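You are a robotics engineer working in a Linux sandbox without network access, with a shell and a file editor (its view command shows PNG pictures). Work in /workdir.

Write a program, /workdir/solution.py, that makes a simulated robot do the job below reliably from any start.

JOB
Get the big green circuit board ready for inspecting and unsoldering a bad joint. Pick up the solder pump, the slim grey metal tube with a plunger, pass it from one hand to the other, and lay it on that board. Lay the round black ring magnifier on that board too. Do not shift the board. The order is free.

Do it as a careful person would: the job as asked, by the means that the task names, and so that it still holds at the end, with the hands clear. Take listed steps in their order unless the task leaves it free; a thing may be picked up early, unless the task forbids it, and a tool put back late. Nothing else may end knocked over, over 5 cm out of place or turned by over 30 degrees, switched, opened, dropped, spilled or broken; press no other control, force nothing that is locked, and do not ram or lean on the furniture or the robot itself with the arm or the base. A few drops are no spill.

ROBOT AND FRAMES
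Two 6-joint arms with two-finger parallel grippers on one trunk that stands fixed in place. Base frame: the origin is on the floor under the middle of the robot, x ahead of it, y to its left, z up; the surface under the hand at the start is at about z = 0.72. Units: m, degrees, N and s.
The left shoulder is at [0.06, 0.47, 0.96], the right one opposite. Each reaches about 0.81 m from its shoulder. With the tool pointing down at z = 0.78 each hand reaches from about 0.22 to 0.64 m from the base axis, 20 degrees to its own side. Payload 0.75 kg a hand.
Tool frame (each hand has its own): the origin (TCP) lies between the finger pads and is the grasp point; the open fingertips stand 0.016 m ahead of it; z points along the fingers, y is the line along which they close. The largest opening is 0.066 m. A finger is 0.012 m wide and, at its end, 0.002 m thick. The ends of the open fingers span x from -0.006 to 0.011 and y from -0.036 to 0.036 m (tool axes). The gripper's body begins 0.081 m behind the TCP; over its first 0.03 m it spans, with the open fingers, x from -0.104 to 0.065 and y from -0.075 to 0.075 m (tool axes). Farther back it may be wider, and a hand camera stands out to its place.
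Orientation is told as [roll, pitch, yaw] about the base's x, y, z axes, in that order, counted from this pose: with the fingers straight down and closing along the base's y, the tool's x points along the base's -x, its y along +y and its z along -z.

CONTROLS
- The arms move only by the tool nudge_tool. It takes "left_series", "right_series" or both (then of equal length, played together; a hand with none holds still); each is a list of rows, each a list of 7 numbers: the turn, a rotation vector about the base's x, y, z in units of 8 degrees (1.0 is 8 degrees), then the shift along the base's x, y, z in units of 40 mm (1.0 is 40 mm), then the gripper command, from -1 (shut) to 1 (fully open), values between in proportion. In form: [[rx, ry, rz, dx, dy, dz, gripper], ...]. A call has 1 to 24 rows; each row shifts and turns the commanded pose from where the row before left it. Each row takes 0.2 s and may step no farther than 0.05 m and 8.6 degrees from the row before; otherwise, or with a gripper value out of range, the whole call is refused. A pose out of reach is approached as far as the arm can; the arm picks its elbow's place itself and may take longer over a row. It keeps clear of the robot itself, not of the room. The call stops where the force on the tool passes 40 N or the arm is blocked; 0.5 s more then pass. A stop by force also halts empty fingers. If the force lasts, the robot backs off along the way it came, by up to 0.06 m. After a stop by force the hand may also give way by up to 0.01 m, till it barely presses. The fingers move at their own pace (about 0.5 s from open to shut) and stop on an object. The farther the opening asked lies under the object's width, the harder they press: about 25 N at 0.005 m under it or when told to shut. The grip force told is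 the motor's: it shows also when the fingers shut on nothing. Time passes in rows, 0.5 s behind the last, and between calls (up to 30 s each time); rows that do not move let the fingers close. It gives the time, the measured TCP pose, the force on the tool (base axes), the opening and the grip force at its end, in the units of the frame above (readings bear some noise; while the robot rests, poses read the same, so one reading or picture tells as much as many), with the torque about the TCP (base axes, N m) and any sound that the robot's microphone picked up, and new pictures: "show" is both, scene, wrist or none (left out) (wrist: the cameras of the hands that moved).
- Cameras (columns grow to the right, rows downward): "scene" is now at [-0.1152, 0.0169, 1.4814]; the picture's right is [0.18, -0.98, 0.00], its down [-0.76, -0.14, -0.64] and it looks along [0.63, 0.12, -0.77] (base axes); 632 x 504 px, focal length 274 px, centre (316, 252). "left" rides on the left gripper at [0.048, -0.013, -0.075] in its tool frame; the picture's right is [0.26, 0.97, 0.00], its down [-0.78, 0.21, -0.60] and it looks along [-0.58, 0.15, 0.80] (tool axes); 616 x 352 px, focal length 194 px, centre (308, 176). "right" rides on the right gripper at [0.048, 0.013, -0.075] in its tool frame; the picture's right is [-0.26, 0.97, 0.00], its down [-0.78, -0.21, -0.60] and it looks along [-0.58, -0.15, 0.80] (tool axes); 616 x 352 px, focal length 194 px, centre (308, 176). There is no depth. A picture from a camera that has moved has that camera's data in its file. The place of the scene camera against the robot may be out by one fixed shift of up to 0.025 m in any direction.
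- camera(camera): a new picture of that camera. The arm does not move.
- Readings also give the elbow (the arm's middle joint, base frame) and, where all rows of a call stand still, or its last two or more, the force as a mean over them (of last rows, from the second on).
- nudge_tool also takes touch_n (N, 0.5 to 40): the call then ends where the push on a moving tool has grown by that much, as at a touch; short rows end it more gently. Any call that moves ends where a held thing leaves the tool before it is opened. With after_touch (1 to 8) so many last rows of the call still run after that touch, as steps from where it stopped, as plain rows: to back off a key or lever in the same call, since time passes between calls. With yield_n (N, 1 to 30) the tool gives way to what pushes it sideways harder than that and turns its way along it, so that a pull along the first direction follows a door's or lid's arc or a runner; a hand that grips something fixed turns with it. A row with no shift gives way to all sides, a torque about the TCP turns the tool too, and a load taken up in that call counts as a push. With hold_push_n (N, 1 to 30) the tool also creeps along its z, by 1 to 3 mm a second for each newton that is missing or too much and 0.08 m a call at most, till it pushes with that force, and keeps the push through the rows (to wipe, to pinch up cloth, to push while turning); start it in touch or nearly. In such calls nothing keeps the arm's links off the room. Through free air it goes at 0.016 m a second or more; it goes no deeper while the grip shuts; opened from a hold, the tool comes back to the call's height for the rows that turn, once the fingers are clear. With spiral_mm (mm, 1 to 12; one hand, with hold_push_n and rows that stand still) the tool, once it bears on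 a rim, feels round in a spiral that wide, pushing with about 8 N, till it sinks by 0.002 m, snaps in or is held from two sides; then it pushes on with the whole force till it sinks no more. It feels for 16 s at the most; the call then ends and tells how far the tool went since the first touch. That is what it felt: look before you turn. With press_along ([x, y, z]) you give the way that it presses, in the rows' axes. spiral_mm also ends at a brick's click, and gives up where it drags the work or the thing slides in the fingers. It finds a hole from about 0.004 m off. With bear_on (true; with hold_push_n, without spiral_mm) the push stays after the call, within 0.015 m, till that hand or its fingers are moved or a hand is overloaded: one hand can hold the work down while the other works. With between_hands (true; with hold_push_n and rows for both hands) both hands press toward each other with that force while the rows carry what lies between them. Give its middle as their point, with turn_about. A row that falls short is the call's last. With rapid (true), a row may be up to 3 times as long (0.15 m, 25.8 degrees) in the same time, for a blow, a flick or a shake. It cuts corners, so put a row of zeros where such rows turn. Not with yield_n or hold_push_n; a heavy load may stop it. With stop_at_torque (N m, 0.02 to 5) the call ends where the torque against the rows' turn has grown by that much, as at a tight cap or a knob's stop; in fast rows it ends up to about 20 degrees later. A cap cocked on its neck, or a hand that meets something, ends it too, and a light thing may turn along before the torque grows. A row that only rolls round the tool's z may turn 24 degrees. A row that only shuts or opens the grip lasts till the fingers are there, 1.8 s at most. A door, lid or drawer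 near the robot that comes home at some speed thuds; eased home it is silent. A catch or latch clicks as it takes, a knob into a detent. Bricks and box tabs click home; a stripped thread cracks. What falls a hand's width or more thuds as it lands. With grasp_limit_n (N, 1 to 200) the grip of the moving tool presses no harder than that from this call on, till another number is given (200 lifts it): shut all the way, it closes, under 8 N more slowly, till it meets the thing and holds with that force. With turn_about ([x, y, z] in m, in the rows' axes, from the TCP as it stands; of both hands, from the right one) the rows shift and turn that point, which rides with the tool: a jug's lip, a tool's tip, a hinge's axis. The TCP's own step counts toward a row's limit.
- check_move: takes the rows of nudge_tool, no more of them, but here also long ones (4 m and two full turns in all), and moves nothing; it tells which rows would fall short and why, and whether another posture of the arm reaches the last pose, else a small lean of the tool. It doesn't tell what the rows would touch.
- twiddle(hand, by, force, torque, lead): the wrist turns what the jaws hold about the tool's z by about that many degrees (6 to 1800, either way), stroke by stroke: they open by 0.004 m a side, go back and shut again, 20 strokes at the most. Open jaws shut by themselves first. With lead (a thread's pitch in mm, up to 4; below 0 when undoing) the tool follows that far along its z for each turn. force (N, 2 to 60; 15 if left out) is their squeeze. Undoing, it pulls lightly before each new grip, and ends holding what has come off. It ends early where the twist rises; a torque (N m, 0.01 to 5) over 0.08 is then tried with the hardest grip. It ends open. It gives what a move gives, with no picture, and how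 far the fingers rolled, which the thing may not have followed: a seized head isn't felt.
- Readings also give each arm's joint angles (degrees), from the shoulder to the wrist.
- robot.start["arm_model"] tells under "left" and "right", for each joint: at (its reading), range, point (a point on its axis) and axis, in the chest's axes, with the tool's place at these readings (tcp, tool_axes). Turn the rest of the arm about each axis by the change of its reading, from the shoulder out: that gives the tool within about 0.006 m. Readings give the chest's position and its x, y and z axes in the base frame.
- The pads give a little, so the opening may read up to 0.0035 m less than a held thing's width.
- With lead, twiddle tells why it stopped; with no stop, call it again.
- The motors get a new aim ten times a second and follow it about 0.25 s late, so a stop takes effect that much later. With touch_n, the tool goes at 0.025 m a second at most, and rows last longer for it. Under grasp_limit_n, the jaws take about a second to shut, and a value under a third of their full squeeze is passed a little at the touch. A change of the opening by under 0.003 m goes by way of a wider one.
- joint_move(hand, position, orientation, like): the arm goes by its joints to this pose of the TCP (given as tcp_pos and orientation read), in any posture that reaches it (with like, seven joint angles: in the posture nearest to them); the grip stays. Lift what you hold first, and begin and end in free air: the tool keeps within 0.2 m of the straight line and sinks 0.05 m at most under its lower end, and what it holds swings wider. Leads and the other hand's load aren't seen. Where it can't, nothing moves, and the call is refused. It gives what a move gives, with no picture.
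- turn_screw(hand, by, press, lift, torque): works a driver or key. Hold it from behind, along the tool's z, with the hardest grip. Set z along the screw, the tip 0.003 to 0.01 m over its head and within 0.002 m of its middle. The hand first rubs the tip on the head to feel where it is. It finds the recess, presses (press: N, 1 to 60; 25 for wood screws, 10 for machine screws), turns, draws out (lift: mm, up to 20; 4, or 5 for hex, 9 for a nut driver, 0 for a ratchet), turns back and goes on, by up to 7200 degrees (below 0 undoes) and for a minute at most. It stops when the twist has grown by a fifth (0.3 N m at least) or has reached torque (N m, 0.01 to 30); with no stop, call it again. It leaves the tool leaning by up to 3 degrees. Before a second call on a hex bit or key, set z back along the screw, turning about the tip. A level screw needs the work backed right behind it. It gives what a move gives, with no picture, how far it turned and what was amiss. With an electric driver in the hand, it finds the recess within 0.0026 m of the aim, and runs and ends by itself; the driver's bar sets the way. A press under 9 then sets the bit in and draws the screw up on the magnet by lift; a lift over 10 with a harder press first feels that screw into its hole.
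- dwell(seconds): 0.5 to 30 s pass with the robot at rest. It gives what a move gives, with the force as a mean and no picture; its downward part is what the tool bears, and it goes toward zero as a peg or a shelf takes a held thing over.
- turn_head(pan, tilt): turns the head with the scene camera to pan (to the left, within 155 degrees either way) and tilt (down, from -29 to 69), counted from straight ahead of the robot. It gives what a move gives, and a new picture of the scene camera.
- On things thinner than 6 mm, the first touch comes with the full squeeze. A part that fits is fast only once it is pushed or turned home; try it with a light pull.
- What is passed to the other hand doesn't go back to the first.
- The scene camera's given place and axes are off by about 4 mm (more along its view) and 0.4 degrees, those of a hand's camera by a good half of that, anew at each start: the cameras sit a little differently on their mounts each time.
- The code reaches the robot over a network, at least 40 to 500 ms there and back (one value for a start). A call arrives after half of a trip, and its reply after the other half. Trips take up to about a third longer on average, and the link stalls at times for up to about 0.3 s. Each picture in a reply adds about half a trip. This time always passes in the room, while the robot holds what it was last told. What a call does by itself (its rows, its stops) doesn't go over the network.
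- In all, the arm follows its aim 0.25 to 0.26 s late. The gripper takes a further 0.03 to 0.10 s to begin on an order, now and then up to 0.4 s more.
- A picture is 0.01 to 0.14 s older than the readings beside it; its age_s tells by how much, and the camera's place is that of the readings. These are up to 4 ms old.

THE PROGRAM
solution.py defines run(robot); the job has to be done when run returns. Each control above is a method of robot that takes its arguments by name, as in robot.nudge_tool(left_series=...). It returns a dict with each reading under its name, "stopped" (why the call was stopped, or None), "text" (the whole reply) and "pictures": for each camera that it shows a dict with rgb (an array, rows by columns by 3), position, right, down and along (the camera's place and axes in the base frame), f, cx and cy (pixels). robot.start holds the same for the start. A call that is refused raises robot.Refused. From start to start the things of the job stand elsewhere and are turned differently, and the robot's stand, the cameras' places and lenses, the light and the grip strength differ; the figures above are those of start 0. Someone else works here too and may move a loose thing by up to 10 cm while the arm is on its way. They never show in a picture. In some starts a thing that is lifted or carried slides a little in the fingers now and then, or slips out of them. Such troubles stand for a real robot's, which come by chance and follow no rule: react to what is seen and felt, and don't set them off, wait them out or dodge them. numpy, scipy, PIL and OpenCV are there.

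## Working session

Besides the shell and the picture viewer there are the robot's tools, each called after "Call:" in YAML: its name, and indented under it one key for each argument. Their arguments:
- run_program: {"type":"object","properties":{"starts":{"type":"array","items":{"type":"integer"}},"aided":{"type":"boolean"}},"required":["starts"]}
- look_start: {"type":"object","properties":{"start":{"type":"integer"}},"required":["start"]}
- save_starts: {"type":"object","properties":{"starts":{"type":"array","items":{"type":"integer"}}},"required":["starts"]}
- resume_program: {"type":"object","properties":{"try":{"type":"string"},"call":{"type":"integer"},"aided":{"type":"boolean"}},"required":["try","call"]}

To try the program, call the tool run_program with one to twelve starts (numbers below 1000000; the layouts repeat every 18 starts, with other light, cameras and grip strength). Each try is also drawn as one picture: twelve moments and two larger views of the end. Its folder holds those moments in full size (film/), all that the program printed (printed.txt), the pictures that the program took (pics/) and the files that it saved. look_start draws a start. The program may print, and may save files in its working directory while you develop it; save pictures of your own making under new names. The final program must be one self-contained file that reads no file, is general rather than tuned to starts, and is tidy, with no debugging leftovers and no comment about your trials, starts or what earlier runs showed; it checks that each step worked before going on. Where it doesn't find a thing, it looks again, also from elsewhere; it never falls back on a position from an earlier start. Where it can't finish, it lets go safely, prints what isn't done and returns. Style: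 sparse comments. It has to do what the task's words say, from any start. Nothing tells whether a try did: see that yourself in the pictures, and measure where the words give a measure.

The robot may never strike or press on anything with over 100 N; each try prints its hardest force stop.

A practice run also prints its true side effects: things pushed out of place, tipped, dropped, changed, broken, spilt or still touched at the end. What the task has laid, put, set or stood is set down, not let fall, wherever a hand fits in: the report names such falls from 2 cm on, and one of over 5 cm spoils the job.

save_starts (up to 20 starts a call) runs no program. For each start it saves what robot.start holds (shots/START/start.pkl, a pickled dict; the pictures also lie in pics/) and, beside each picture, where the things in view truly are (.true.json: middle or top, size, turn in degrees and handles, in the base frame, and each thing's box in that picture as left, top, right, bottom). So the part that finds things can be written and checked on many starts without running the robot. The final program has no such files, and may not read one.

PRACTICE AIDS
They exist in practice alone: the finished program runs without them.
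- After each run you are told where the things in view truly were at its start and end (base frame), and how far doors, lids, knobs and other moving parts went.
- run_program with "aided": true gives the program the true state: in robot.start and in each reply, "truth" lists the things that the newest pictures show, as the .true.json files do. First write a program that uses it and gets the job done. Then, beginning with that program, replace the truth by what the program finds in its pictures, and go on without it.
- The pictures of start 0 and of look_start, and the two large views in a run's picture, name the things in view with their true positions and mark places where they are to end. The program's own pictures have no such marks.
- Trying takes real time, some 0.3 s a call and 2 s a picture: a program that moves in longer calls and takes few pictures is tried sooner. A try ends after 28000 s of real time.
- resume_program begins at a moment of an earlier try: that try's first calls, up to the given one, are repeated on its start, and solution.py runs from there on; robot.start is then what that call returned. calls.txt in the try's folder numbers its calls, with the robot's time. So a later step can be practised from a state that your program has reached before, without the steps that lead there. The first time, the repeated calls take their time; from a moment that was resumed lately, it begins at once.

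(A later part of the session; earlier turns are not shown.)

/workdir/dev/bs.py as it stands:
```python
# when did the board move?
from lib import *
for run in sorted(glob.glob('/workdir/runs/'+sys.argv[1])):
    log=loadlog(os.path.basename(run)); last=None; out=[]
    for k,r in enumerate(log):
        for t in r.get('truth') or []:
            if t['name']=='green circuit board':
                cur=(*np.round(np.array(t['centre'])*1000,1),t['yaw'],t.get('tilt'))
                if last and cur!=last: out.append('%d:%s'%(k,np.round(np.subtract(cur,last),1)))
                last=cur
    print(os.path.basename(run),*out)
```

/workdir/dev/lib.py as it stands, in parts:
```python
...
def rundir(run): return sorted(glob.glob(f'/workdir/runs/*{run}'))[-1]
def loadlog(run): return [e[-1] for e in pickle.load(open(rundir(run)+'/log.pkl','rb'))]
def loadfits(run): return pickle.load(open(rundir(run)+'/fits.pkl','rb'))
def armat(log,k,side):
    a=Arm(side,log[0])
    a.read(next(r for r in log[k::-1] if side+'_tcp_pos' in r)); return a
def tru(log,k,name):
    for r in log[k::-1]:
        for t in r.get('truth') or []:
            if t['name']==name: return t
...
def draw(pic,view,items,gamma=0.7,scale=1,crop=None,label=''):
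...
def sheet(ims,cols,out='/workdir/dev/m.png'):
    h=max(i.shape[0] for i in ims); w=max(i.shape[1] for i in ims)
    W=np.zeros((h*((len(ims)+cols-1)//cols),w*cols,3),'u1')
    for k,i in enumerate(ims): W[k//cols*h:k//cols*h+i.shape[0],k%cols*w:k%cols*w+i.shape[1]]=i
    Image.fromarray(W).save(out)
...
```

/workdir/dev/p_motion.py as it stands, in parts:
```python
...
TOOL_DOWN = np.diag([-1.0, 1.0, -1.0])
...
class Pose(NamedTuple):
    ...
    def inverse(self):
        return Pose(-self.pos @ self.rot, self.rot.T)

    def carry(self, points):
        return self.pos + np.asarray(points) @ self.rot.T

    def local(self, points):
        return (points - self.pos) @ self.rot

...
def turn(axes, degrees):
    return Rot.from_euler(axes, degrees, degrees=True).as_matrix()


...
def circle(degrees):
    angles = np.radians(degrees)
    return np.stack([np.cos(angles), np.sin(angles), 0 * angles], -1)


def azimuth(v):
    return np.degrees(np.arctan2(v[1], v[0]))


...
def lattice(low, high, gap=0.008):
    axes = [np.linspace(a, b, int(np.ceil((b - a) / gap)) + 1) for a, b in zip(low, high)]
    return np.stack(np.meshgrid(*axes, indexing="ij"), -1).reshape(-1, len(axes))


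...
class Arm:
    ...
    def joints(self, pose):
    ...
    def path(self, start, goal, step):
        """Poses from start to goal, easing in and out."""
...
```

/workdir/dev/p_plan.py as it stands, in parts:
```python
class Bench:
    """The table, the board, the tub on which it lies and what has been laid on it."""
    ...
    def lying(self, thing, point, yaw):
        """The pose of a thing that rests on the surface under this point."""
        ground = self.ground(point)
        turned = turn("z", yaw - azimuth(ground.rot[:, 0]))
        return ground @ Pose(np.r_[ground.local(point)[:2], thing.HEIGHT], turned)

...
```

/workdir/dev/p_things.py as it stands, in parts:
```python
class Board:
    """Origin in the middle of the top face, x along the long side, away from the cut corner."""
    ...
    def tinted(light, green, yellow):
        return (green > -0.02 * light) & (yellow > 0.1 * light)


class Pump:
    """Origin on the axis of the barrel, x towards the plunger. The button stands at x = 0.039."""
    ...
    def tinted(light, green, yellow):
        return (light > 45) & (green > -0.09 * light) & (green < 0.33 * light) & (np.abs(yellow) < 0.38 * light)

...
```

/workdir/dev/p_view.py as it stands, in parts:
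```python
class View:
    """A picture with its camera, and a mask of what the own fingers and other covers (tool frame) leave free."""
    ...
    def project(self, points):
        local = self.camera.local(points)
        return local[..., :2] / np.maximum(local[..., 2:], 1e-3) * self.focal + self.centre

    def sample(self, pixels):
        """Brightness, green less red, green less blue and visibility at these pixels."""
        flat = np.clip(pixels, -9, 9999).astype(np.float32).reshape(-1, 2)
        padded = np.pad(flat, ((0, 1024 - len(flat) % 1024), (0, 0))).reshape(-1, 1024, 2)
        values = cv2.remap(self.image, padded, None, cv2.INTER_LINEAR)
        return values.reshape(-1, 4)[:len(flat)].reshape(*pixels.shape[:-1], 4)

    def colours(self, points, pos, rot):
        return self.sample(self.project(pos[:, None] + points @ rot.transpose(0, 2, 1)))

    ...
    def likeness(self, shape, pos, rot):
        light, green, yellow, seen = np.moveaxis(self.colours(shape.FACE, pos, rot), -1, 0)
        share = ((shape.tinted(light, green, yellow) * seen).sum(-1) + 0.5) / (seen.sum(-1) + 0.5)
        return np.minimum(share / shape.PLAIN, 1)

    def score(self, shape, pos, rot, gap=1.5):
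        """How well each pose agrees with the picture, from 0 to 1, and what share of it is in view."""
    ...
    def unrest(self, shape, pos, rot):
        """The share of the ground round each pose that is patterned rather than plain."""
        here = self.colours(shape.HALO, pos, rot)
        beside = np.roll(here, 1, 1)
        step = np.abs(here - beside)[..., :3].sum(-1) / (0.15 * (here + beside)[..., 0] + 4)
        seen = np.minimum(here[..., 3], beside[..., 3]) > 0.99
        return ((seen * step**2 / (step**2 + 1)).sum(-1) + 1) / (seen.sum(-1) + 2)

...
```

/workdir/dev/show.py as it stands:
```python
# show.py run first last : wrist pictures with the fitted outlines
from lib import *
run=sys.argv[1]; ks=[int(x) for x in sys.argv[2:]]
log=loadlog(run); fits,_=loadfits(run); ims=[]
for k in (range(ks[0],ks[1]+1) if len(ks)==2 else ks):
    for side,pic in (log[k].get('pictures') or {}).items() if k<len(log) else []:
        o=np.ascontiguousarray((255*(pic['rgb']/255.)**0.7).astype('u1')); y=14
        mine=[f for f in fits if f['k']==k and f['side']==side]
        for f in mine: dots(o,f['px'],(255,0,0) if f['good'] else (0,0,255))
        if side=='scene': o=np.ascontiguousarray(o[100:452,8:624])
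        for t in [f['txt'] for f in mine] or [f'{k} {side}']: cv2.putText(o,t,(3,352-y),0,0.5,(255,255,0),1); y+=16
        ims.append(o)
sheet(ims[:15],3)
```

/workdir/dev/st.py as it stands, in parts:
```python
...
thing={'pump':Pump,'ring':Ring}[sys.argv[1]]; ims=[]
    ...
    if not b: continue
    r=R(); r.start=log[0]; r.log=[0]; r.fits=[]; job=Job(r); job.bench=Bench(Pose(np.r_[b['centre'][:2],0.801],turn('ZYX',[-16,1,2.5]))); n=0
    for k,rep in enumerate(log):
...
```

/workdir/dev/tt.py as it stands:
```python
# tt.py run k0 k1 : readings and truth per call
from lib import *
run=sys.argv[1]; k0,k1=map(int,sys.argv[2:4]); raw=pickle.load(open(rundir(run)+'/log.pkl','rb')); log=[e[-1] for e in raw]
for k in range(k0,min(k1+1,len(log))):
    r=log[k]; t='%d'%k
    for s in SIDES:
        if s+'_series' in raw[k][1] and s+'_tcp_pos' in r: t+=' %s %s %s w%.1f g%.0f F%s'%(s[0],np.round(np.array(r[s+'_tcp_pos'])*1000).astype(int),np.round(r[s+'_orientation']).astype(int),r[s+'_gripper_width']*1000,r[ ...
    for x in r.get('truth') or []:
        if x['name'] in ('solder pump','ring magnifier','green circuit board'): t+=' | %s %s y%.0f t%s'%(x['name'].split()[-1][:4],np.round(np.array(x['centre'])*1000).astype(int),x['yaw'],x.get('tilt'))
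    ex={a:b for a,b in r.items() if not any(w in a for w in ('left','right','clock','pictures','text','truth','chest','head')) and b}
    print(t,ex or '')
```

View /workdir/dev/m.png

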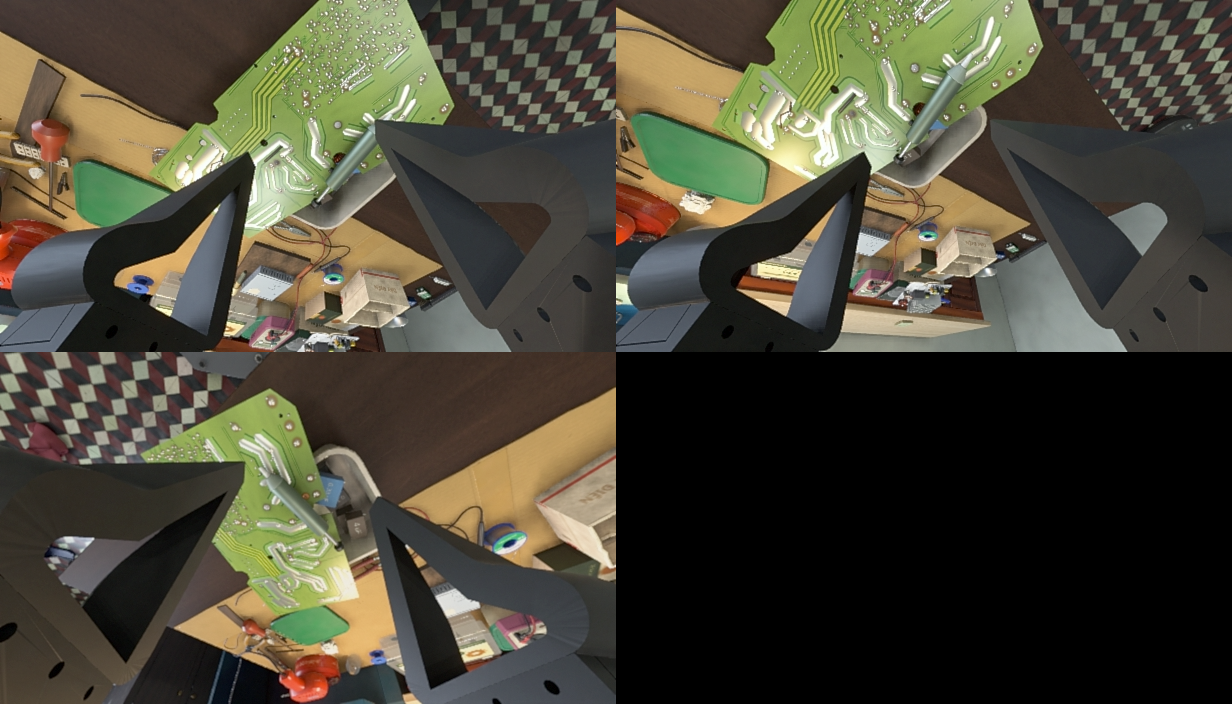

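```bash
cd /workdir/dev; python tt.py 012_start48 21 24 | cut -c1-200;  python tt.py 012_start48 39 47 | cut -c1-230; python tt.py 012_start48 56 59 | cut -c1-200; python bs.py '012*'; python - <<'E'
from lib import *
raw=pickle.load(open(rundir('012_start48')+'/log.pkl','rb')); log=[e[-1] for e in raw]
for k in (42,43):
    a=armat(log,k-1,'right'); p=a.reading
    print(k,len(raw[k][1]['right_series']),log[k-1].get('right_joint angles'),log[k].get('right_joint angles'))
    for row in raw[k][1]['right_series']:
        p=Pose(p.pos+np.array(row[3:6])*.04,Rot.from_rotvec(np.radians(np.array(row[:3])*8)).as_matrix()@p.rot)
        print(np.round(p.pos*1000),np.round(a.joints(p)),np.round(Rot.from_matrix(p.rot@TOOL_DOWN).as_euler('xyz',degrees=True)))
E
```

```text
21 r [457 -52 870] [-63  -2 164] w17.9 g33 F[4 1 4] | pump [441 -40 866] y162 t63 | boar [503 -67 785] y-106 t3 | magn [392 286 728] y-27 t0 
22 r [456 -52 870] [-63  -2 164] w30.0 g0 F[2 1 0] | pump [446 -20 813] y163 t45 | boar [503 -67 785] y-106 t3 | magn [392 286 728] y-27 t0 
23 r [456 -52 870] [-63  -2 164] w0.3 g26 F[-2 -1  1] | pump [446 -20 813] y163 t45 | boar [503 -67 785] y-106 t3 | magn [392 286 728] y-27 t0 
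24 l [434  88 926] [-52   1  -8] w50.1 g0 F[-13   8   2] | pump [446 -20 813] y163 t45 | boar [503 -67 785] y-106 t3 | magn [392 286 728] y-27 t0 
39 r [470 -29 824] [  1 -12 -15] w18.5 g32 F[14 18  7] | pump [447 -17 812] y164 t42 | boar [503 -67 785] y-106 t2 | magn [392 286 728] y-27 t0 
40 r [469 -30 858] [  0 -12 -15] w18.5 g33 F[ -3  -3 -10] | pump [447 -20 847] y164 t43 | boar [503 -67 785] y-106 t3 | magn [392 286 728] y-27 t0 
41 | pump [447 -20 847] y164 t43 | boar [503 -67 785] y-106 t3 | magn [392 286 728] y-27 t0 
42 r [470 -29 901] [  0 -12 -15] w18.5 g33 F[-21 -25  -6] | pump [447 -19 889] y164 t42 | boar [503 -67 785] y-106 t3 | magn [392 286 728] y-27 t0 
43 r [470 -30 908] [ 8 -1 -4] w18.5 g33 F[-25 -24  -5] | pump [444 -22 901] y176 t36 | boar [503 -67 785] y-106 t3 | magn [392 286 728] y-27 t0 {'stopped': 'stopped in row 8 (right hand): the force on the tool passed its limit at 
44 r [470 -29 908] [ 8 -1 -4] w18.5 g32 F[-23 -24  -6] | pump [444 -22 901] y176 t37 | boar [503 -67 785] y-106 t3 | magn [392 286 728] y-27 t0 {'stops so far': '1, the hardest at 40 N'}
45 r [468 -30 937] [ 7 -1 -5] w18.5 g33 F[-2 -1 -8] | pump [444 -23 930] y176 t37 | boar [503 -67 785] y-106 t3 | magn [392 286 728] y-27 t0 {'stops so far': '1, the hardest at 40 N'}
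46 | pump [444 -23 930] y176 t37 | boar [503 -67 785] y-106 t3 | magn [392 286 728] y-27 t0 
47 r [462 -50 883] [ 64  -6 -19] w18.5 g33 F[ 14  10 -10] | pump [440 -36 876] y171 t19 | boar [503 -67 785] y-106 t3 | magn [392 286 728] y-27 t0 {'stops so far': '1, the hardest at 40 N'}
56 r [ 354 -374 1027] [30 -1 11] w50.3 g0 F[  0   2 -10] | pump [441 -36 878] y169 t34 | boar [503 -67 785] y-106 t3 | magn [392 286 728] y-27 t0 {'stops so far': '1, the hardest at 40 N'}
57 l [422 -29 882] [-52  -1   2] w31.1 g0 F[-8  8  3] | pump [430 -47 811] y-177 t93 | boar [503 -67 785] y-106 t3 | magn [392 286 728] y-27 t0 {'stops so far': '1, the hardest at 40 N'}
58 l [422 -29 882] [-52  -1   2] w0.0 g26 F[-8  7  3] | pump [430 -47 811] y-177 t93 | boar [503 -67 785] y-106 t3 | magn [392 286 728] y-27 t0 {'stops so far': '1, the hardest at 40 N'}
59 | pump [430 -47 811] y-177 t93 | boar [503 -67 785] y-106 t3 | magn [392 286 728] y-27 t0 
012_start47 111:[ 0.  0.  0.  0. -1.] 129:[0. 0. 0. 0. 1.] 136:[ 0.  0.  0.  0. -1.]
012_start48 39:[ 0.  0.  0.  0. -1.] 40:[0. 0. 0. 0. 1.] 97:[ 0.  0.  0.  0. -1.] 98:[ 0.  0. 10.  1. 12.] 99:[ 1.  0. 10.  2. 13.] 100:[  3.   1. -20.  -3. -24.]
42 4 None [50.6, 57.0, 0.0, 28.6, -10.6, 89.2, 65.5]
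[469. -30. 872.] [ 51.  57.  35. -11.  84.  67.] [ -0. -12. -15.]
[469. -30. 886.] [ 51.  56.  33. -11.  86.  66.] [ -0. -12. -15.]
[467. -33. 861.] [ 51.  59.  32. -11.  86.  66.] [ -2. -11. -15.]
[467. -33. 875.] [ 51.  59.  29. -11.  89.  66.] [ -2. -11. -15.]
43 24 [50.6, 57.0, 0.0, 28.6, -10.6, 89.2, 65.5] [45.6, 54.3, 0.0, 32.1, 4.4, 86.9, 49.9]
[471. -27. 922.] [ 51.  55.  29. -11.  89.  65.] [  2. -13. -16.]
[471. -28. 922.] [50. 54. 30. -9. 89. 63.] [  3. -11. -14.]
[471. -28. 922.] [49. 54. 31. -6. 88. 61.] [  4.  -9. -12.]
[470. -29. 922.] [48. 53. 32. -4. 87. 58.] [  5.  -7. -10.]
[470. -29. 922.] [47. 52. 33. -0. 86. 54.] [ 7. -5. -7.]
[470. -30. 922.] [46. 52. 34.  4. 85. 50.] [ 9. -3. -4.]
[470. -30. 922.] [44. 51. 36.  8. 84. 45.] [12. -0. -1.]
[469. -31. 922.] [42. 50. 38. 14. 83. 39.] [16.  2.  3.]
[469. -32. 922.] [40. 49. 41. 20. 81. 33.] [21.  4.  6.]
[469. -34. 922.] [38. 48. 45. 27. 79. 26.] [28.  6. 10.]
[468. -35. 922.] [36. 47. 50. 35. 76. 19.] [34.  6. 13.]
[468. -36. 922.] [34. 46. 55. 42. 73. 11.] [41.  6. 15.]
[467. -38. 921.] [33. 44. 61. 50. 69.  3.] [48.  4. 15.]
[467. -39. 921.] [31. 42. 68. 59. 66. -5.] [54.  2. 14.]
[466. -41. 921.] [ 31.  40.  75.  67.  61. -13.] [59.  1. 11.]
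[466. -42. 921.] [ 31.  38.  81.  75.  57. -20.] [63. -1.  7.]
[463. -41. 921.] [ 31.  36.  87.  83.  53. -27.] [66. -3.  3.]
[463. -43. 920.] [ 32.  35.  91.  90.  49. -33.] [67. -4. -2.]
[462. -44. 920.] [ 33.  33.  95.  97.  45. -38.] [68. -5. -6.]
[462. -45. 920.] [ 34.  31.  98. 102.  42. -42.] [ 68.  -5. -10.]
[462. -45. 920.] [ 35.  30. 100. 107.  39. -45.] [ 68.  -6. -13.]
[462. -46. 920.] [ 36.  29. 102. 111.  36. -47.] [ 68.  -6. -16.]
[461. -47. 920.] [ 37.  28. 103. 114.  33. -49.] [ 67.  -7. -18.]
[461. -47. 920.] [ 37.  28. 104. 116.  31. -51.] [ 66.  -7. -19.]
```

```bash
cd /workdir/dev; python tt.py 012_start48 93 101 | cut -c1-175; python show.py 012_start48 85 89 94 96 97 98 99 102 105
```

```text
93 r [361 -52 866] [  0 -12 -81] w54.3 g33 F[-2 -3 -9] | pump [431 -47 811] y-177 t93 | boar [503 -67 785] y-106 t3 | magn [361 -47 853] y-131 t14 {'stops so far': '1, the har
94 | pump [431 -47 811] y-177 t93 | boar [503 -67 785] y-106 t3 | magn [361 -47 853] y-131 t14 
95 r [376 -44 868] [ 2 -2 36] w54.3 g33 F[16 21 -1] | pump [431 -47 811] y-177 t93 | boar [503 -67 785] y-106 t3 | magn [370 -39 856] y-14 t17 {'stops so far': '1, the hardest
96 r [377 -43 868] [ 1 -4 54] w54.3 g33 F[15 21 -2] | pump [431 -47 811] y-177 t93 | boar [503 -67 785] y-106 t3 | magn [372 -39 855] y3 t16 {'stops so far': '1, the hardest a
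97 r [382 -42 847] [ 1 -6 55] w54.3 g33 F[3 6 9] | pump [431 -47 811] y-177 t92 | boar [503 -67 785] y-106 t2 | magn [377 -38 835] y5 t15 {'stops so far': '1, the hardest at 4
98 r [380 -41 837] [ 1 -7 55] w54.3 g33 F[ 1  5 11] | pump [431 -47 808] y-177 t91 | boar [503 -67 795] y-105 t14 | magn [376 -37 825] y5 t15 {'stops so far': '1, the hardest 
99 r [380 -41 828] [ 1 -7 55] w54.3 g33 F[0 4 9] | pump [431 -47 805] y-179 t93 | boar [504 -67 805] y-103 t27 | magn [375 -37 815] y5 t15 {'stops so far': '1, the hardest at 
100 r [380 -41 827] [ 1 -7 55] w64.0 g0 F[6 8 2] | pump [442 -64 810] y-159 t93 | boar [507 -66 785] y-106 t3 | magn [374 -37 810] y4 t3 {'stops so far': '1, the hardest at 40
101 r [381 -43 880] [ 1 -6 55] w64.0 g0 F[-1 -3 -8] | pump [442 -64 810] y-159 t93 | boar [507 -66 785] y-106 t3 | magn [374 -37 810] y4 t3 {'stops so far': '1, the hardest at
```

View /workdir/dev/m.png

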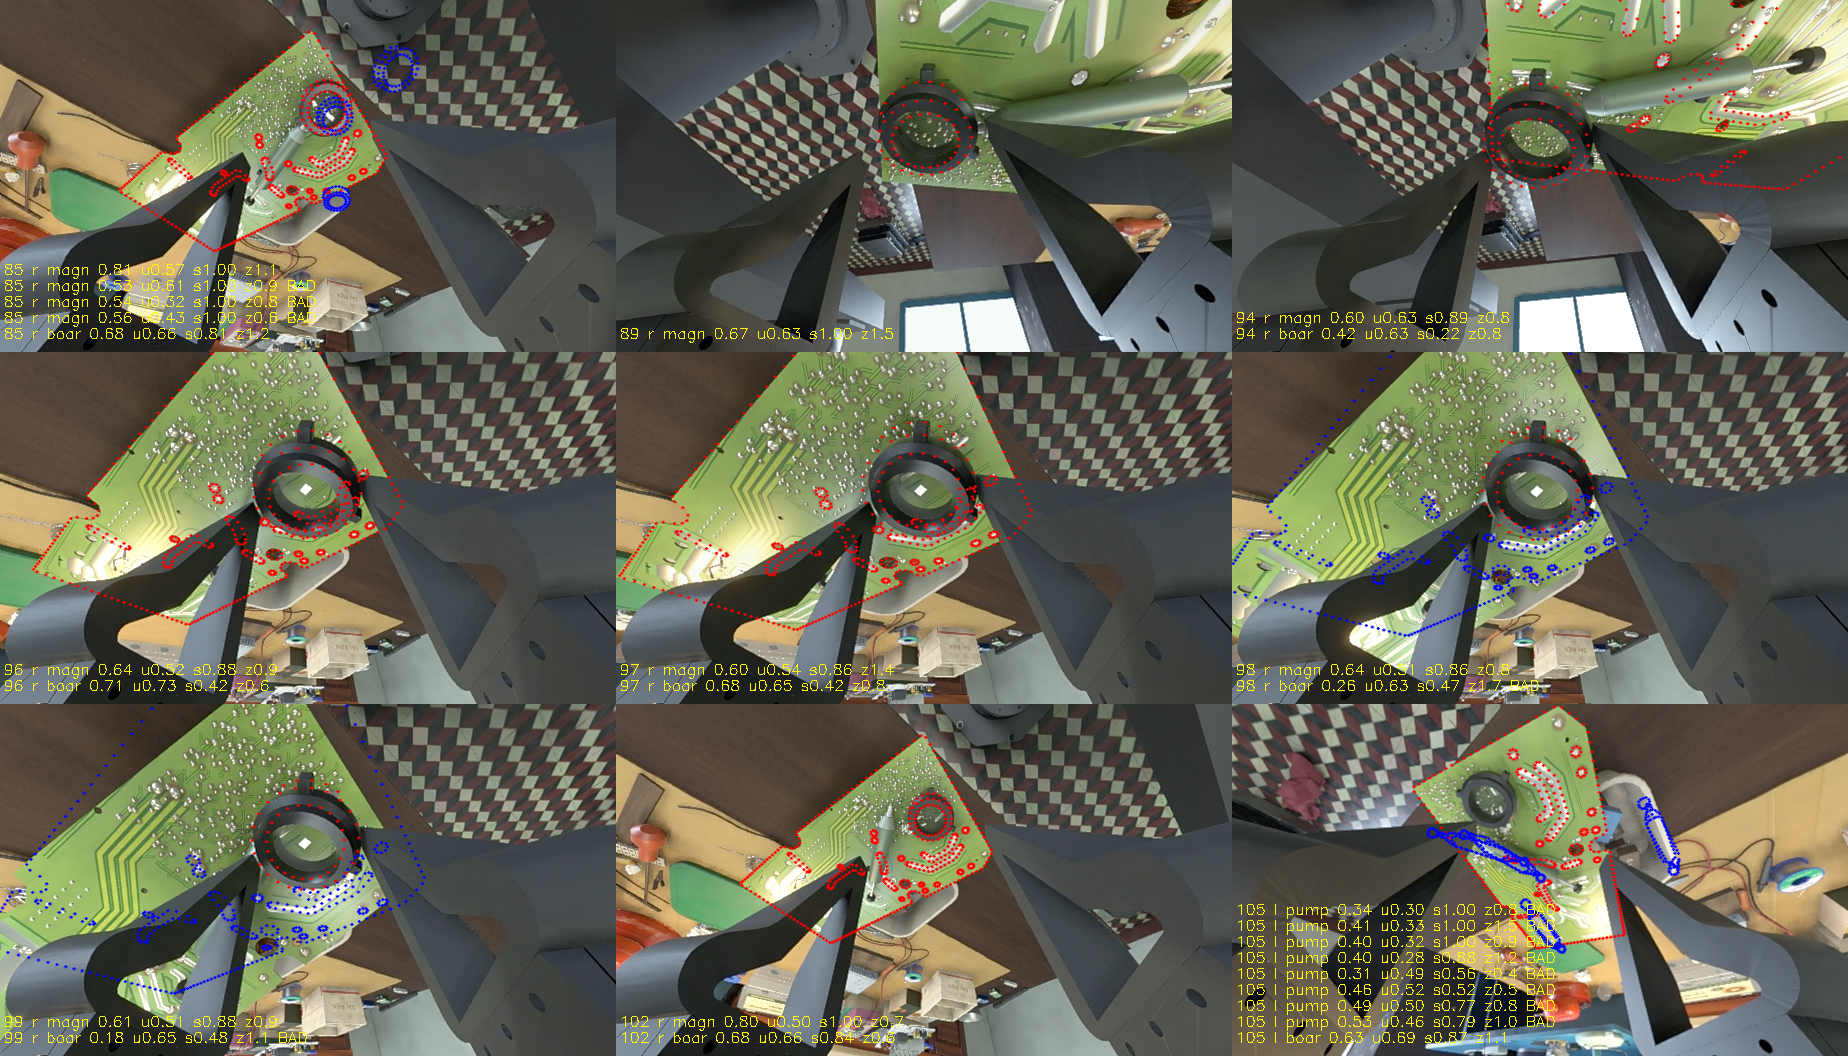

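```bash
cd /workdir/dev; sed -i 's/^MISHAPS=.*/MISHAPS=[]/' dbg.py; sed -i 's/1,2.5\])))/1,2.5])),{})/' sc.py st.py t.py; cat st.py
cat > ds.py <<'E'
# dataset of views with a thing lying somewhere, with truth mapped into the program's frame
from lib import *
def views(pattern,thing,where):
    for run in sorted(glob.glob('/workdir/runs/'+pattern)):
        name=os.path.basename(run)
        if not os.path.exists(run+'/fits.pkl'): continue
        log=loadlog(name); fits,board=loadfits(name)
        if board is None: continue
        board=Pose(*board); bench=Bench(board,{}); seen=set()
        b=tru(log,0,'green circuit board'); B=Pose(np.r_[b['centre'][:2],0.801],turn('ZYX',[-16,1,2.5]))
        for f in fits:
            key=(f['k'],f['side'])
            if f['shape']==Board.NAME or key in seen or f['held']: continue
            seen.add(key); t=tru(log,f['k'],thing.NAME)
            if not t: continue
            c=np.array(t['centre']); on=0.8<c[2]<0.82 and abs(B.local(c)[1])<0.09
            if (where=='board')!=on or (where=='table' and c[2]>0.735): continue
            pose=board@B.inverse()@Pose(c,turn('z',t['yaw']+180))
            pose=bench.lying(thing,pose.pos,azimuth(pose.rot[:,0]))
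            pic=log[f['k']]['pictures'][f['side']]; arm=None
            if f['side']!='scene':
                arm=armat(log,f['k'],f['side']); a=f['arm']; arm.bias,arm.skew,arm.spread,arm.gauged=a['bias'],a['skew'],a['spread'],Pose(*a['gauged'])
            view=View(pic,arm)
            pos,rot=pose.pos[None],pose.rot[None]
            if view.score(thing,pos,rot)[1][0]<0.6: continue
            d=np.linalg.norm(view.camera.pos-pose.pos)
            if arm and not 0.17<d<0.36: continue
            yield name,f['k'],f['side'],view,bench,pose,pic
if __name__=='__main__':
    for v in views('01*',Pump,'board'): print(v[0][4:],v[1],v[2][0],end='; ')
E
python ds.py
```

```text
# spot test on wrist look views
from lib import *
class R: pass
thing={'pump':Pump,'ring':Ring}[sys.argv[1]]; ims=[]
for run in sorted(glob.glob('/workdir/runs/'+sys.argv[2])):
    name=os.path.basename(run)
    if not os.path.exists(run+'/log.pkl'): continue
    log=loadlog(name); b=tru(log,0,'green circuit board')
    if not b: continue
    r=R(); r.start=log[0]; r.log=[0]; r.fits=[]; job=Job(r); job.bench=Bench(Pose(np.r_[b['centre'][:2],0.801],turn('ZYX',[-16,1,2.5])),{}); n=0
    for k,rep in enumerate(log):
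        for side,pic in (rep.get('pictures') or {}).items():
            t=tru(log,k,thing.NAME)
            if side=='scene' or not t or t['centre'][2]>0.732 or n>=2: continue
            arm=armat(log,k,side); view=View(pic,arm); pose=job.bench.lying(thing,np.array(t['centre']),t['yaw']+(180 if thing is Pump else 158))
            d=np.linalg.norm(pose.pos-view.camera.pos)
            if not 0.19<d<0.3 or view.score(thing,pose.pos[None],pose.rot[None])[1][0]<0.9: continue
            n+=1; r.fits.clear(); t0=time.time(); fits=job.spot(view,thing,pose.pos,0.16); f=fits[0]
            mer=lambda g:g['score']-(0.15 if job.bench.on_board(g['pose'][0]) else .7*g['unrest'])-(g['seen']<.4)
            near=[g for g in r.fits if np.linalg.norm(g['pose'][0]-f.pose.pos)<0.06]; far=[mer(g) for g in r.fits if np.linalg.norm(g['pose'][0]-f.pose.pos)>=0.06]
            fl=[mer(g) for g in near if g['pose'][1][:,0]@f.pose.rot[:,0]<0]
            dy=(thing.heading(view,f.pose)-azimuth(pose.rot[:,0])+180)%360-180
            print(name,k,'best %.2f/%.2f'%(f.score,job.merit(f)),'flip %.2f'%max(fl,default=0),'other %.2f'%max(far,default=0),'err',np.round((f.pose.pos-pose.pos)*1000),'dyaw %.0f'%dy,'t %.1f'%(time.time()-t0),flush=True)
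            ims.append(draw(pic,view,[(thing,f.pose,(255,0,0))],scale=2,crop=(f.pose.carry(thing.MIDDLE),260),label='%s %d %.2f'%(name[-2:],k,f.score)))
sheet(ims[:42],7)
start36 32 l; start36 34 s; start36 51 l; start37 43 l; start37 45 s; start40 35 l; start40 37 s; start40 44 l; start40 45 l; start40 46 l; start40 60 l; start42 31 l; start42 34 s; start42 36 l; start42 37 l; start37 32 l; start37 34 s; start37 55 l; start39 46 l; start39 48 s; start39 49 l; start39 50 l; start39 51 l; start39 52 l; start39 67 l; start43 35 l; start43 38 s; start43 57 l; start44 34 l; start44 36 s; start44 60 l; start45 36 l; start45 38 s; start45 40 l; start45 41 l; start45 42 l; start45 56 l; start46 33 l; start46 35 s; start46 55 l; start47 25 r; start47 26 r; start47 28 s; start47 29 l; start47 35 s; start47 39 l; start47 41 r; start47 42 r; start47 54 s; start47 55 l; start47 58 s; start47 59 r; start47 63 r; start47 75 s; start47 76 l; start47 79 s; start47 84 r; start47 98 s; start47 119 r; start47 121 s; start47 122 r; start47 123 r; start47 138 r; start47 140 s; start47 141 r; start47 150 s; start47 151 r; start47 154 r; start47 155 r; start47 157 r; start47 171 s; start47 172 r; start47 176 s; start47 179 r; start47 180 r; start47 192 s; start47 193 r; start47 197 s; start47 200 l; start47 204 r; start47 206 r; start47 220 s; start47 221 r; start47 224 l; start47 227 s; start47 228 r; start47 230 r; start47 232 r; start48 25 l; start48 33 r; start48 64 s; start48 85 r; start48 87 r; start48 102 r; start48 105 l; start48 107 s; start48 112 s; start48 117 l; start48 119 l; start48 126 l; start48 137 s; start48 143 s; start48 149 l; start48 151 l; start48 158 l; start48 169 s; start48 175 s; start48 176 l; start48 184 l; start48 191 l; start48 202 s; start48 207 l; start48 208 l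; start48 211 s; start48 212 l; start48 218 l; start48 222 r; start48 225 l; 
```

```bash
cd /workdir/dev; cat > ob.py <<'E'
from ds import *
import ds
FACE3=np.vstack([lattice([-0.026,y,0],[0.05,y,0],0.008)[::s] for y,s in ((-0.0055,1),(0,-1),(0.0055,1))])
def rough(view,pos,rot,pts=FACE3):
    here=view.colours(pts,pos,rot); beside=np.roll(here,1,1)
    step=np.abs(here-beside)[...,:3].sum(-1)/(0.15*(here+beside)[...,0]+4)
    seen=np.minimum(here[...,3],beside[...,3])>0.99
    return ((seen*step**2/(step**2+1)).sum(-1)+1)/(seen.sum(-1)+2), here
def tint3(here):
    l,g,y,s=np.moveaxis(here,-1,0); return ((Pump.tinted(l,g,y)*s).sum(-1)+.5)/(s.sum(-1)+.5)
V=[v for i,v in enumerate(views('01*',Pump,'board'))]
V=[v for i,v in enumerate(V) if v[0][:3]!='012' and i%2==0 or v[0][:3]=='012' and i%3==0]
out=[]
for name,k,side,view,bench,pose,pic in V:
    places=bench.places(Pump,pose.pos,0.16)[1]; places=places[view.sample(view.project(places))[:,3]>0.5]
    d=np.median(np.linalg.norm(places-view.camera.pos,axis=1)); gap=np.clip(0.7*0.007*view.focal/d,1.2,5); R=[]
    for yaw in Pump.YAWS:
        rot=np.tile(turn('z',yaw),(len(places),1,1)); lk=view.likeness(Pump,places,rot); f=np.flatnonzero(lk>0.5)
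        if not len(f): continue
        sc,seen=view.score(Pump,places[f],rot[f],gap); ro,here=rough(view,places[f],rot[f])
        mid=places[f]+0.012*circle(yaw); dy=abs((yaw-azimuth(pose.rot[:,0])+90)%180-90)
        e=np.linalg.norm((mid-pose.carry(Pump.MIDDLE))[:,:2],axis=1)
        R.append(np.c_[(e<(0.014 if side!='scene' else 0.02))&(dy<16),e>0.03,sc,seen,view.unrest(Pump,places[f],rot[f]),ro,tint3(here),lk[f]])
    out.append((name,k,side,np.vstack(R)))
pickle.dump(out,open('/tmp/ob.pkl','wb'))
E
time python ob.py; python - <<'E'
import pickle,numpy as np
out=pickle.load(open('/tmp/ob.pkl','rb'))
def ev(f,label,show=False):
    M={'w':[],'s':[]}
    for name,k,side,R in out:
        t,far,sc,seen,un,ro,t3,lk=R.T; v=f(sc,un,ro,t3,lk)-(seen<.35)
        m=v[t>0].max(initial=-1)-v[far>0].max(initial=-1); M['s' if side=='scene' else 'w'].append(m)
        if show:
            i=np.argmax(np.where(t>0,v,-9)); j=np.argmax(np.where(far>0,v,-9)); print(name[4:],k,side[0],'%.2f'%m,np.round(R[i,2:],2),np.round(R[j,2:],2))
    print(label,*['%s %d/%d p10 %.2f med %.2f'%(s,(np.array(m)>0).sum(),len(m),np.percentile(m,10),np.median(m)) for s,m in M.items()])
ev(lambda sc,un,ro,t3,lk:sc-.7*un-(lk<.75),'now')
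ev(lambda sc,un,ro,t3,lk:sc-(lk<.75),'score')
for a in (.5,1,2):
    for b in (0,.3,.6,1):
        ev(lambda sc,un,ro,t3,lk:sc-a*ro+b*t3,'ro %g t %g'%(a,b))
E
```

```text
now w 4/28 p10 -0.33 med -0.08 s 1/18 p10 -0.18 med -0.11
score w 13/28 p10 -0.27 med -0.01 s 6/18 p10 -0.12 med -0.08
ro 0.5 t 0 w 20/28 p10 -0.29 med 0.04 s 5/18 p10 -0.17 med -0.09
ro 0.5 t 0.3 w 20/28 p10 -0.30 med 0.07 s 4/18 p10 -0.17 med -0.08
ro 0.5 t 0.6 w 19/28 p10 -0.30 med 0.06 s 3/18 p10 -0.17 med -0.09
ro 0.5 t 1 w 19/28 p10 -0.30 med 0.06 s 3/18 p10 -0.17 med -0.09
ro 1 t 0 w 19/28 p10 -0.29 med 0.08 s 3/18 p10 -0.19 med -0.10
ro 1 t 0.3 w 19/28 p10 -0.30 med 0.08 s 2/18 p10 -0.19 med -0.11
ro 1 t 0.6 w 19/28 p10 -0.30 med 0.07 s 2/18 p10 -0.19 med -0.13
ro 1 t 1 w 19/28 p10 -0.30 med 0.07 s 2/18 p10 -0.19 med -0.13
ro 2 t 0 w 19/28 p10 -0.33 med 0.09 s 2/18 p10 -0.24 med -0.17
ro 2 t 0.3 w 19/28 p10 -0.33 med 0.08 s 2/18 p10 -0.24 med -0.18
ro 2 t 0.6 w 19/28 p10 -0.33 med 0.08 s 2/18 p10 -0.24 med -0.18
ro 2 t 1 w 18/28 p10 -0.34 med 0.08 s 2/18 p10 -0.24 med -0.18
real	0m14.142s
user	0m13.676s
sys	0m0.659s
```

```bash
cd /workdir/dev; python - <<'E'
import pickle,numpy as np
out=pickle.load(open('/tmp/ob.pkl','rb'))
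for name,k,side,R in out:
    if side=='scene': continue
    t,far,sc,seen,un,ro,t3,lk=R.T; v=sc-ro+.3*t3-(seen<.35)
    m=v[t>0].max(initial=-1)-v[far>0].max(initial=-1)
    i=np.argmax(np.where(t>0,v,-9)); j=np.argmax(np.where(far>0,v,-9)); print(name[4:],k,side[0],'%.2f'%m,int(t.sum()),np.round(R[i,2:],2),np.round(R[j,2:],2))
E
python - <<'E'
import sys; sys.path.insert(0,'/workdir/dev')
from ds import *
V=[v for i,v in enumerate(views('01*',Pump,'board'))]
V=[v for i,v in enumerate(V) if (v[0][:3]!='012' and i%2==0 or v[0][:3]=='012' and i%3==0) and v[2]!='scene']
ims=[]
for name,k,side,view,bench,pose,pic in V:
    c=view.colours(Pump.FACE,pose.pos[None],pose.rot[None])[0]
    ims.append(draw(pic,view,[(Pump,pose,(255,0,0))],gamma=1,scale=2,crop=(pose.carry(Pump.MIDDLE),230),label='%s %d %s'%(name[-2:],k,np.round(np.median(c[:,:3],0)))))
sheet(ims,7)
E
```

```text
start36 32 l 0.23 74 [0.71 1.   0.4  0.11 1.   1.  ] [0.48 0.78 0.55 0.12 1.   1.  ]
start36 51 l 0.12 75 [0.68 1.   0.51 0.11 1.   1.  ] [0.52 0.55 0.57 0.06 1.   1.  ]
start40 45 l -0.37 49 [0.28 1.   0.52 0.21 1.   1.  ] [0.5  1.   0.25 0.06 1.   1.  ]
start40 60 l -0.10 48 [0.59 1.   0.46 0.21 0.97 1.  ] [0.6  0.42 0.64 0.12 1.   1.  ]
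start42 37 l -0.39 50 [0.3  0.83 0.38 0.16 1.   1.  ] [0.59 1.   0.28 0.06 1.   1.  ]
start39 46 l -0.05 45 [0.64 0.91 0.58 0.35 0.91 1.  ] [0.43 0.45 0.48 0.12 1.   0.96]
start39 49 l 0.14 42 [0.64 0.48 0.7  0.28 1.   1.  ] [0.56 0.43 0.56 0.31 0.93 1.  ]
start39 51 l -0.33 48 [0.39 0.91 0.36 0.11 1.   1.  ] [0.73 0.49 0.18 0.11 1.   1.  ]
start39 67 l -0.06 44 [0.57 1.   0.54 0.29 0.94 1.  ] [0.54 0.4  0.57 0.22 1.   1.  ]
start44 34 l 0.16 78 [0.62 1.   0.57 0.1  1.   1.  ] [0.48 0.94 0.39 0.12 1.   1.  ]
start44 60 l 0.18 78 [0.73 1.   0.52 0.08 1.   1.  ] [0.53 0.7  0.46 0.07 1.   1.  ]
start45 41 l -0.28 49 [0.26 1.   0.34 0.12 1.   1.  ] [0.48 0.48 0.35 0.06 1.   1.  ]
start45 56 l -0.21 47 [0.53 1.   0.45 0.23 0.97 1.  ] [0.68 0.49 0.66 0.18 1.   1.  ]
start47 39 l 0.12 41 [0.56 0.99 0.59 0.12 0.97 1.  ] [0.41 1.   0.33 0.1  0.97 1.  ]
start47 59 r 0.11 50 [0.55 0.98 0.5  0.11 1.   1.  ] [0.51 0.59 0.55 0.17 0.96 1.  ]
start47 76 l 0.10 46 [0.55 1.   0.54 0.13 1.   1.  ] [0.4  1.   0.4  0.08 1.   1.  ]
start47 122 r 0.13 49 [0.65 1.   0.5  0.15 1.   1.  ] [0.56 0.46 0.5  0.2  1.   1.  ]
start47 151 r 0.11 47 [0.57 0.98 0.52 0.13 1.   1.  ] [0.43 0.59 0.63 0.1  1.   1.  ]
start47 157 r 0.11 47 [0.58 1.   0.51 0.14 1.   1.  ] [0.53 0.96 0.6  0.21 1.   1.  ]
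start47 200 l 0.13 46 [0.56 1.   0.53 0.11 1.   1.  ] [0.54 1.   0.36 0.18 0.85 1.  ]
start47 232 r 0.08 47 [0.57 1.   0.48 0.14 1.   1.  ] [0.55 0.99 0.58 0.2  1.   1.  ]
start48 102 r 0.07 46 [0.73 0.49 0.61 0.22 0.88 1.  ] [0.59 0.41 0.49 0.18 1.   1.  ]
start48 126 l 0.09 46 [0.66 0.96 0.52 0.17 0.91 1.  ] [0.54 0.4  0.55 0.17 1.   1.  ]
start48 149 l 0.04 35 [0.63 0.6  0.63 0.08 1.   1.  ] [0.61 0.44 0.49 0.11 1.   1.  ]
start48 184 l 0.12 43 [0.54 0.71 0.63 0.09 1.   1.  ] [0.41 0.63 0.36 0.08 1.   1.  ]
start48 207 l -0.03 46 [0.61 0.79 0.57 0.12 1.   1.  ] [0.65 0.56 0.51 0.14 1.   1.  ]
start48 212 l 0.06 35 [0.64 0.64 0.66 0.07 1.   1.  ] [0.61 0.46 0.49 0.1  1.   1.  ]
start48 225 l 0.03 46 [0.66 0.96 0.51 0.16 0.91 1.  ] [0.64 0.47 0.54 0.21 1.   1.  ]
```

View /workdir/dev/m.png

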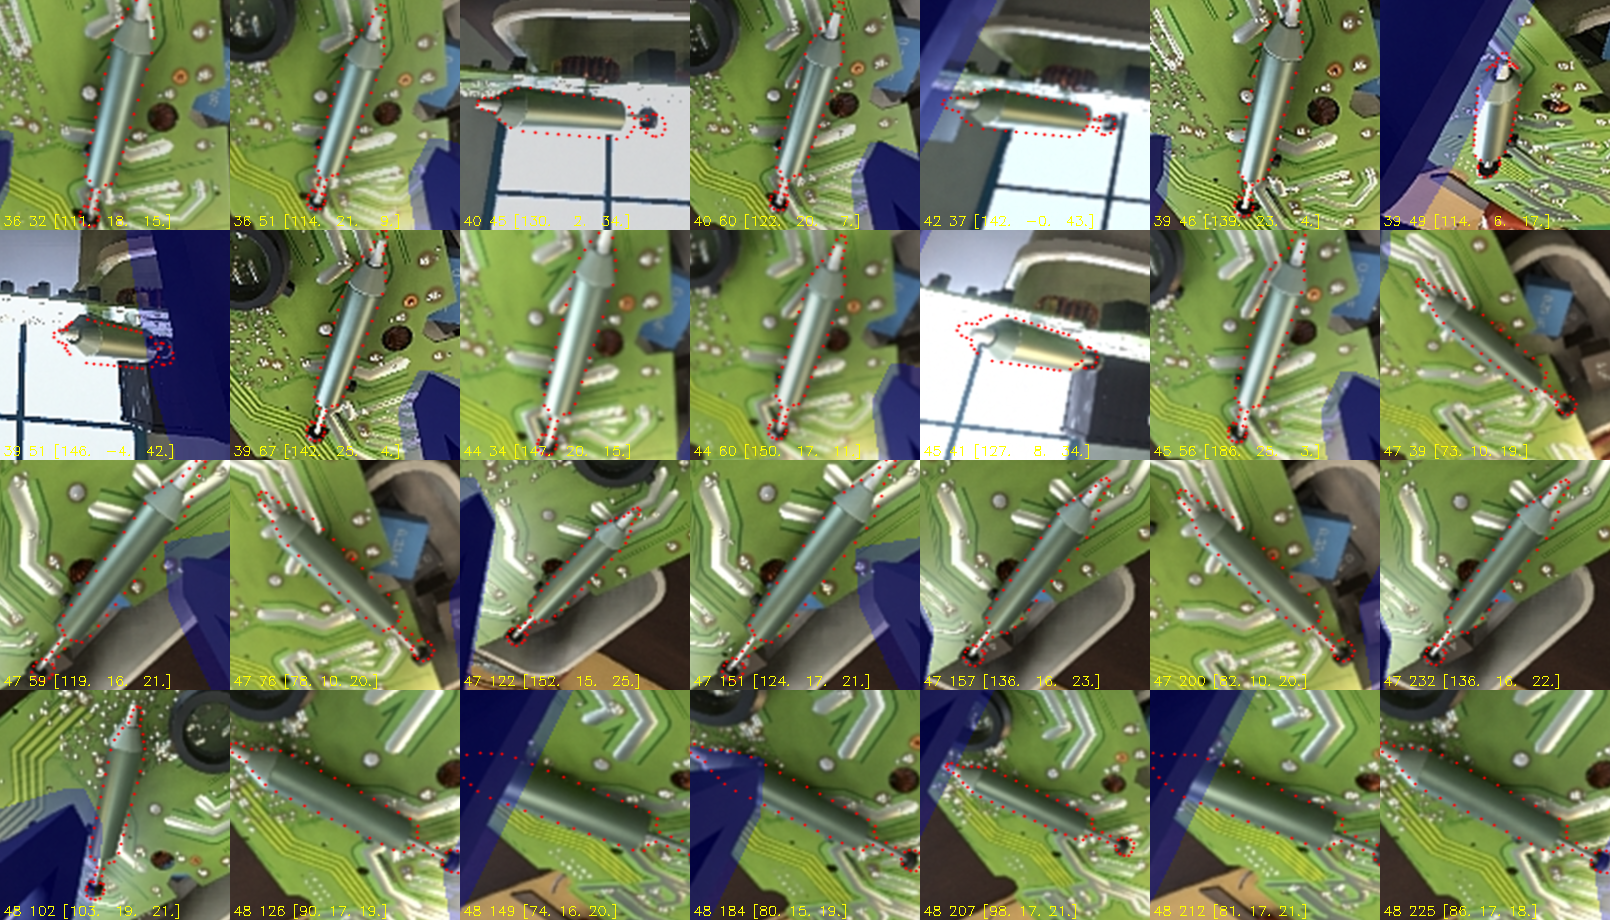

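```bash
cd /workdir/dev; sed -i "s/^V=\[v for i,v in enumerate(V) if.*/V=[v for v in V if v[3].camera.pos[2]>0.92]/" ob.py; python ob.py; python - <<'E'
import pickle,numpy as np
out=pickle.load(open('/tmp/ob.pkl','rb'))
def ev(f,label,show=False):
    M={'w':[],'s':[]}
    for name,k,side,R in out:
        t,far,sc,seen,un,ro,t3,lk=R.T; v=f(sc,un,ro,t3,lk,seen)-(seen<.35)
        m=v[t>0].max(initial=-1)-v[far>0].max(initial=-1); M['s' if side=='scene' else 'w'].append(m)
    print(label,*['%s %d/%d p10 %.2f med %.2f'%(s,(np.array(m)>0).sum(),len(m),np.percentile(m,10),np.median(m)) for s,m in M.items()])
for a in (0,.4,.7,1):
    for c in (0,.15,.3):
      for b in (0,0.3):
        ev(lambda sc,un,ro,t3,lk,seen:sc-a*ro+c*seen+b*t3,'ro %g seen %g t3 %g'%(a,c,b))
E
```

```text
ro 0 seen 0 t3 0 w 34/72 p10 -0.06 med -0.00 s 13/35 p10 -0.12 med -0.07
ro 0 seen 0 t3 0.3 w 47/72 p10 -0.04 med 0.03 s 11/35 p10 -0.12 med -0.07
ro 0 seen 0.15 t3 0 w 45/72 p10 -0.03 med 0.02 s 13/35 p10 -0.12 med -0.07
ro 0 seen 0.15 t3 0.3 w 59/72 p10 -0.01 med 0.04 s 11/35 p10 -0.12 med -0.07
ro 0 seen 0.3 t3 0 w 49/72 p10 -0.04 med 0.02 s 13/35 p10 -0.12 med -0.07
ro 0 seen 0.3 t3 0.3 w 58/72 p10 -0.01 med 0.05 s 11/35 p10 -0.12 med -0.07
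ro 0.4 seen 0 t3 0 w 60/72 p10 -0.05 med 0.04 s 12/35 p10 -0.17 med -0.08
ro 0.4 seen 0 t3 0.3 w 60/72 p10 -0.04 med 0.07 s 7/35 p10 -0.16 med -0.05
ro 0.4 seen 0.15 t3 0 w 63/72 p10 -0.01 med 0.05 s 12/35 p10 -0.17 med -0.08
ro 0.4 seen 0.15 t3 0.3 w 67/72 p10 0.02 med 0.08 s 7/35 p10 -0.16 med -0.05
ro 0.4 seen 0.3 t3 0 w 62/72 p10 -0.02 med 0.05 s 12/35 p10 -0.17 med -0.08
ro 0.4 seen 0.3 t3 0.3 w 67/72 p10 0.01 med 0.08 s 7/35 p10 -0.16 med -0.05
ro 0.7 seen 0 t3 0 w 61/72 p10 -0.05 med 0.07 s 9/35 p10 -0.18 med -0.06
ro 0.7 seen 0 t3 0.3 w 61/72 p10 -0.03 med 0.09 s 4/35 p10 -0.18 med -0.08
ro 0.7 seen 0.15 t3 0 w 63/72 p10 -0.01 med 0.07 s 9/35 p10 -0.18 med -0.06
ro 0.7 seen 0.15 t3 0.3 w 67/72 p10 0.01 med 0.10 s 4/35 p10 -0.18 med -0.08
ro 0.7 seen 0.3 t3 0 w 62/72 p10 -0.01 med 0.07 s 9/35 p10 -0.18 med -0.06
ro 0.7 seen 0.3 t3 0.3 w 66/72 p10 0.01 med 0.10 s 4/35 p10 -0.18 med -0.08
ro 1 seen 0 t3 0 w 61/72 p10 -0.04 med 0.08 s 6/35 p10 -0.19 med -0.08
ro 1 seen 0 t3 0.3 w 63/72 p10 -0.05 med 0.10 s 3/35 p10 -0.19 med -0.12
ro 1 seen 0.15 t3 0 w 62/72 p10 -0.02 med 0.09 s 6/35 p10 -0.19 med -0.08
ro 1 seen 0.15 t3 0.3 w 64/72 p10 -0.00 med 0.11 s 3/35 p10 -0.19 med -0.12
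ro 1 seen 0.3 t3 0 w 62/72 p10 -0.01 med 0.09 s 6/35 p10 -0.19 med -0.08
ro 1 seen 0.3 t3 0.3 w 65/72 p10 0.01 med 0.12 s 3/35 p10 -0.19 med -0.12
```

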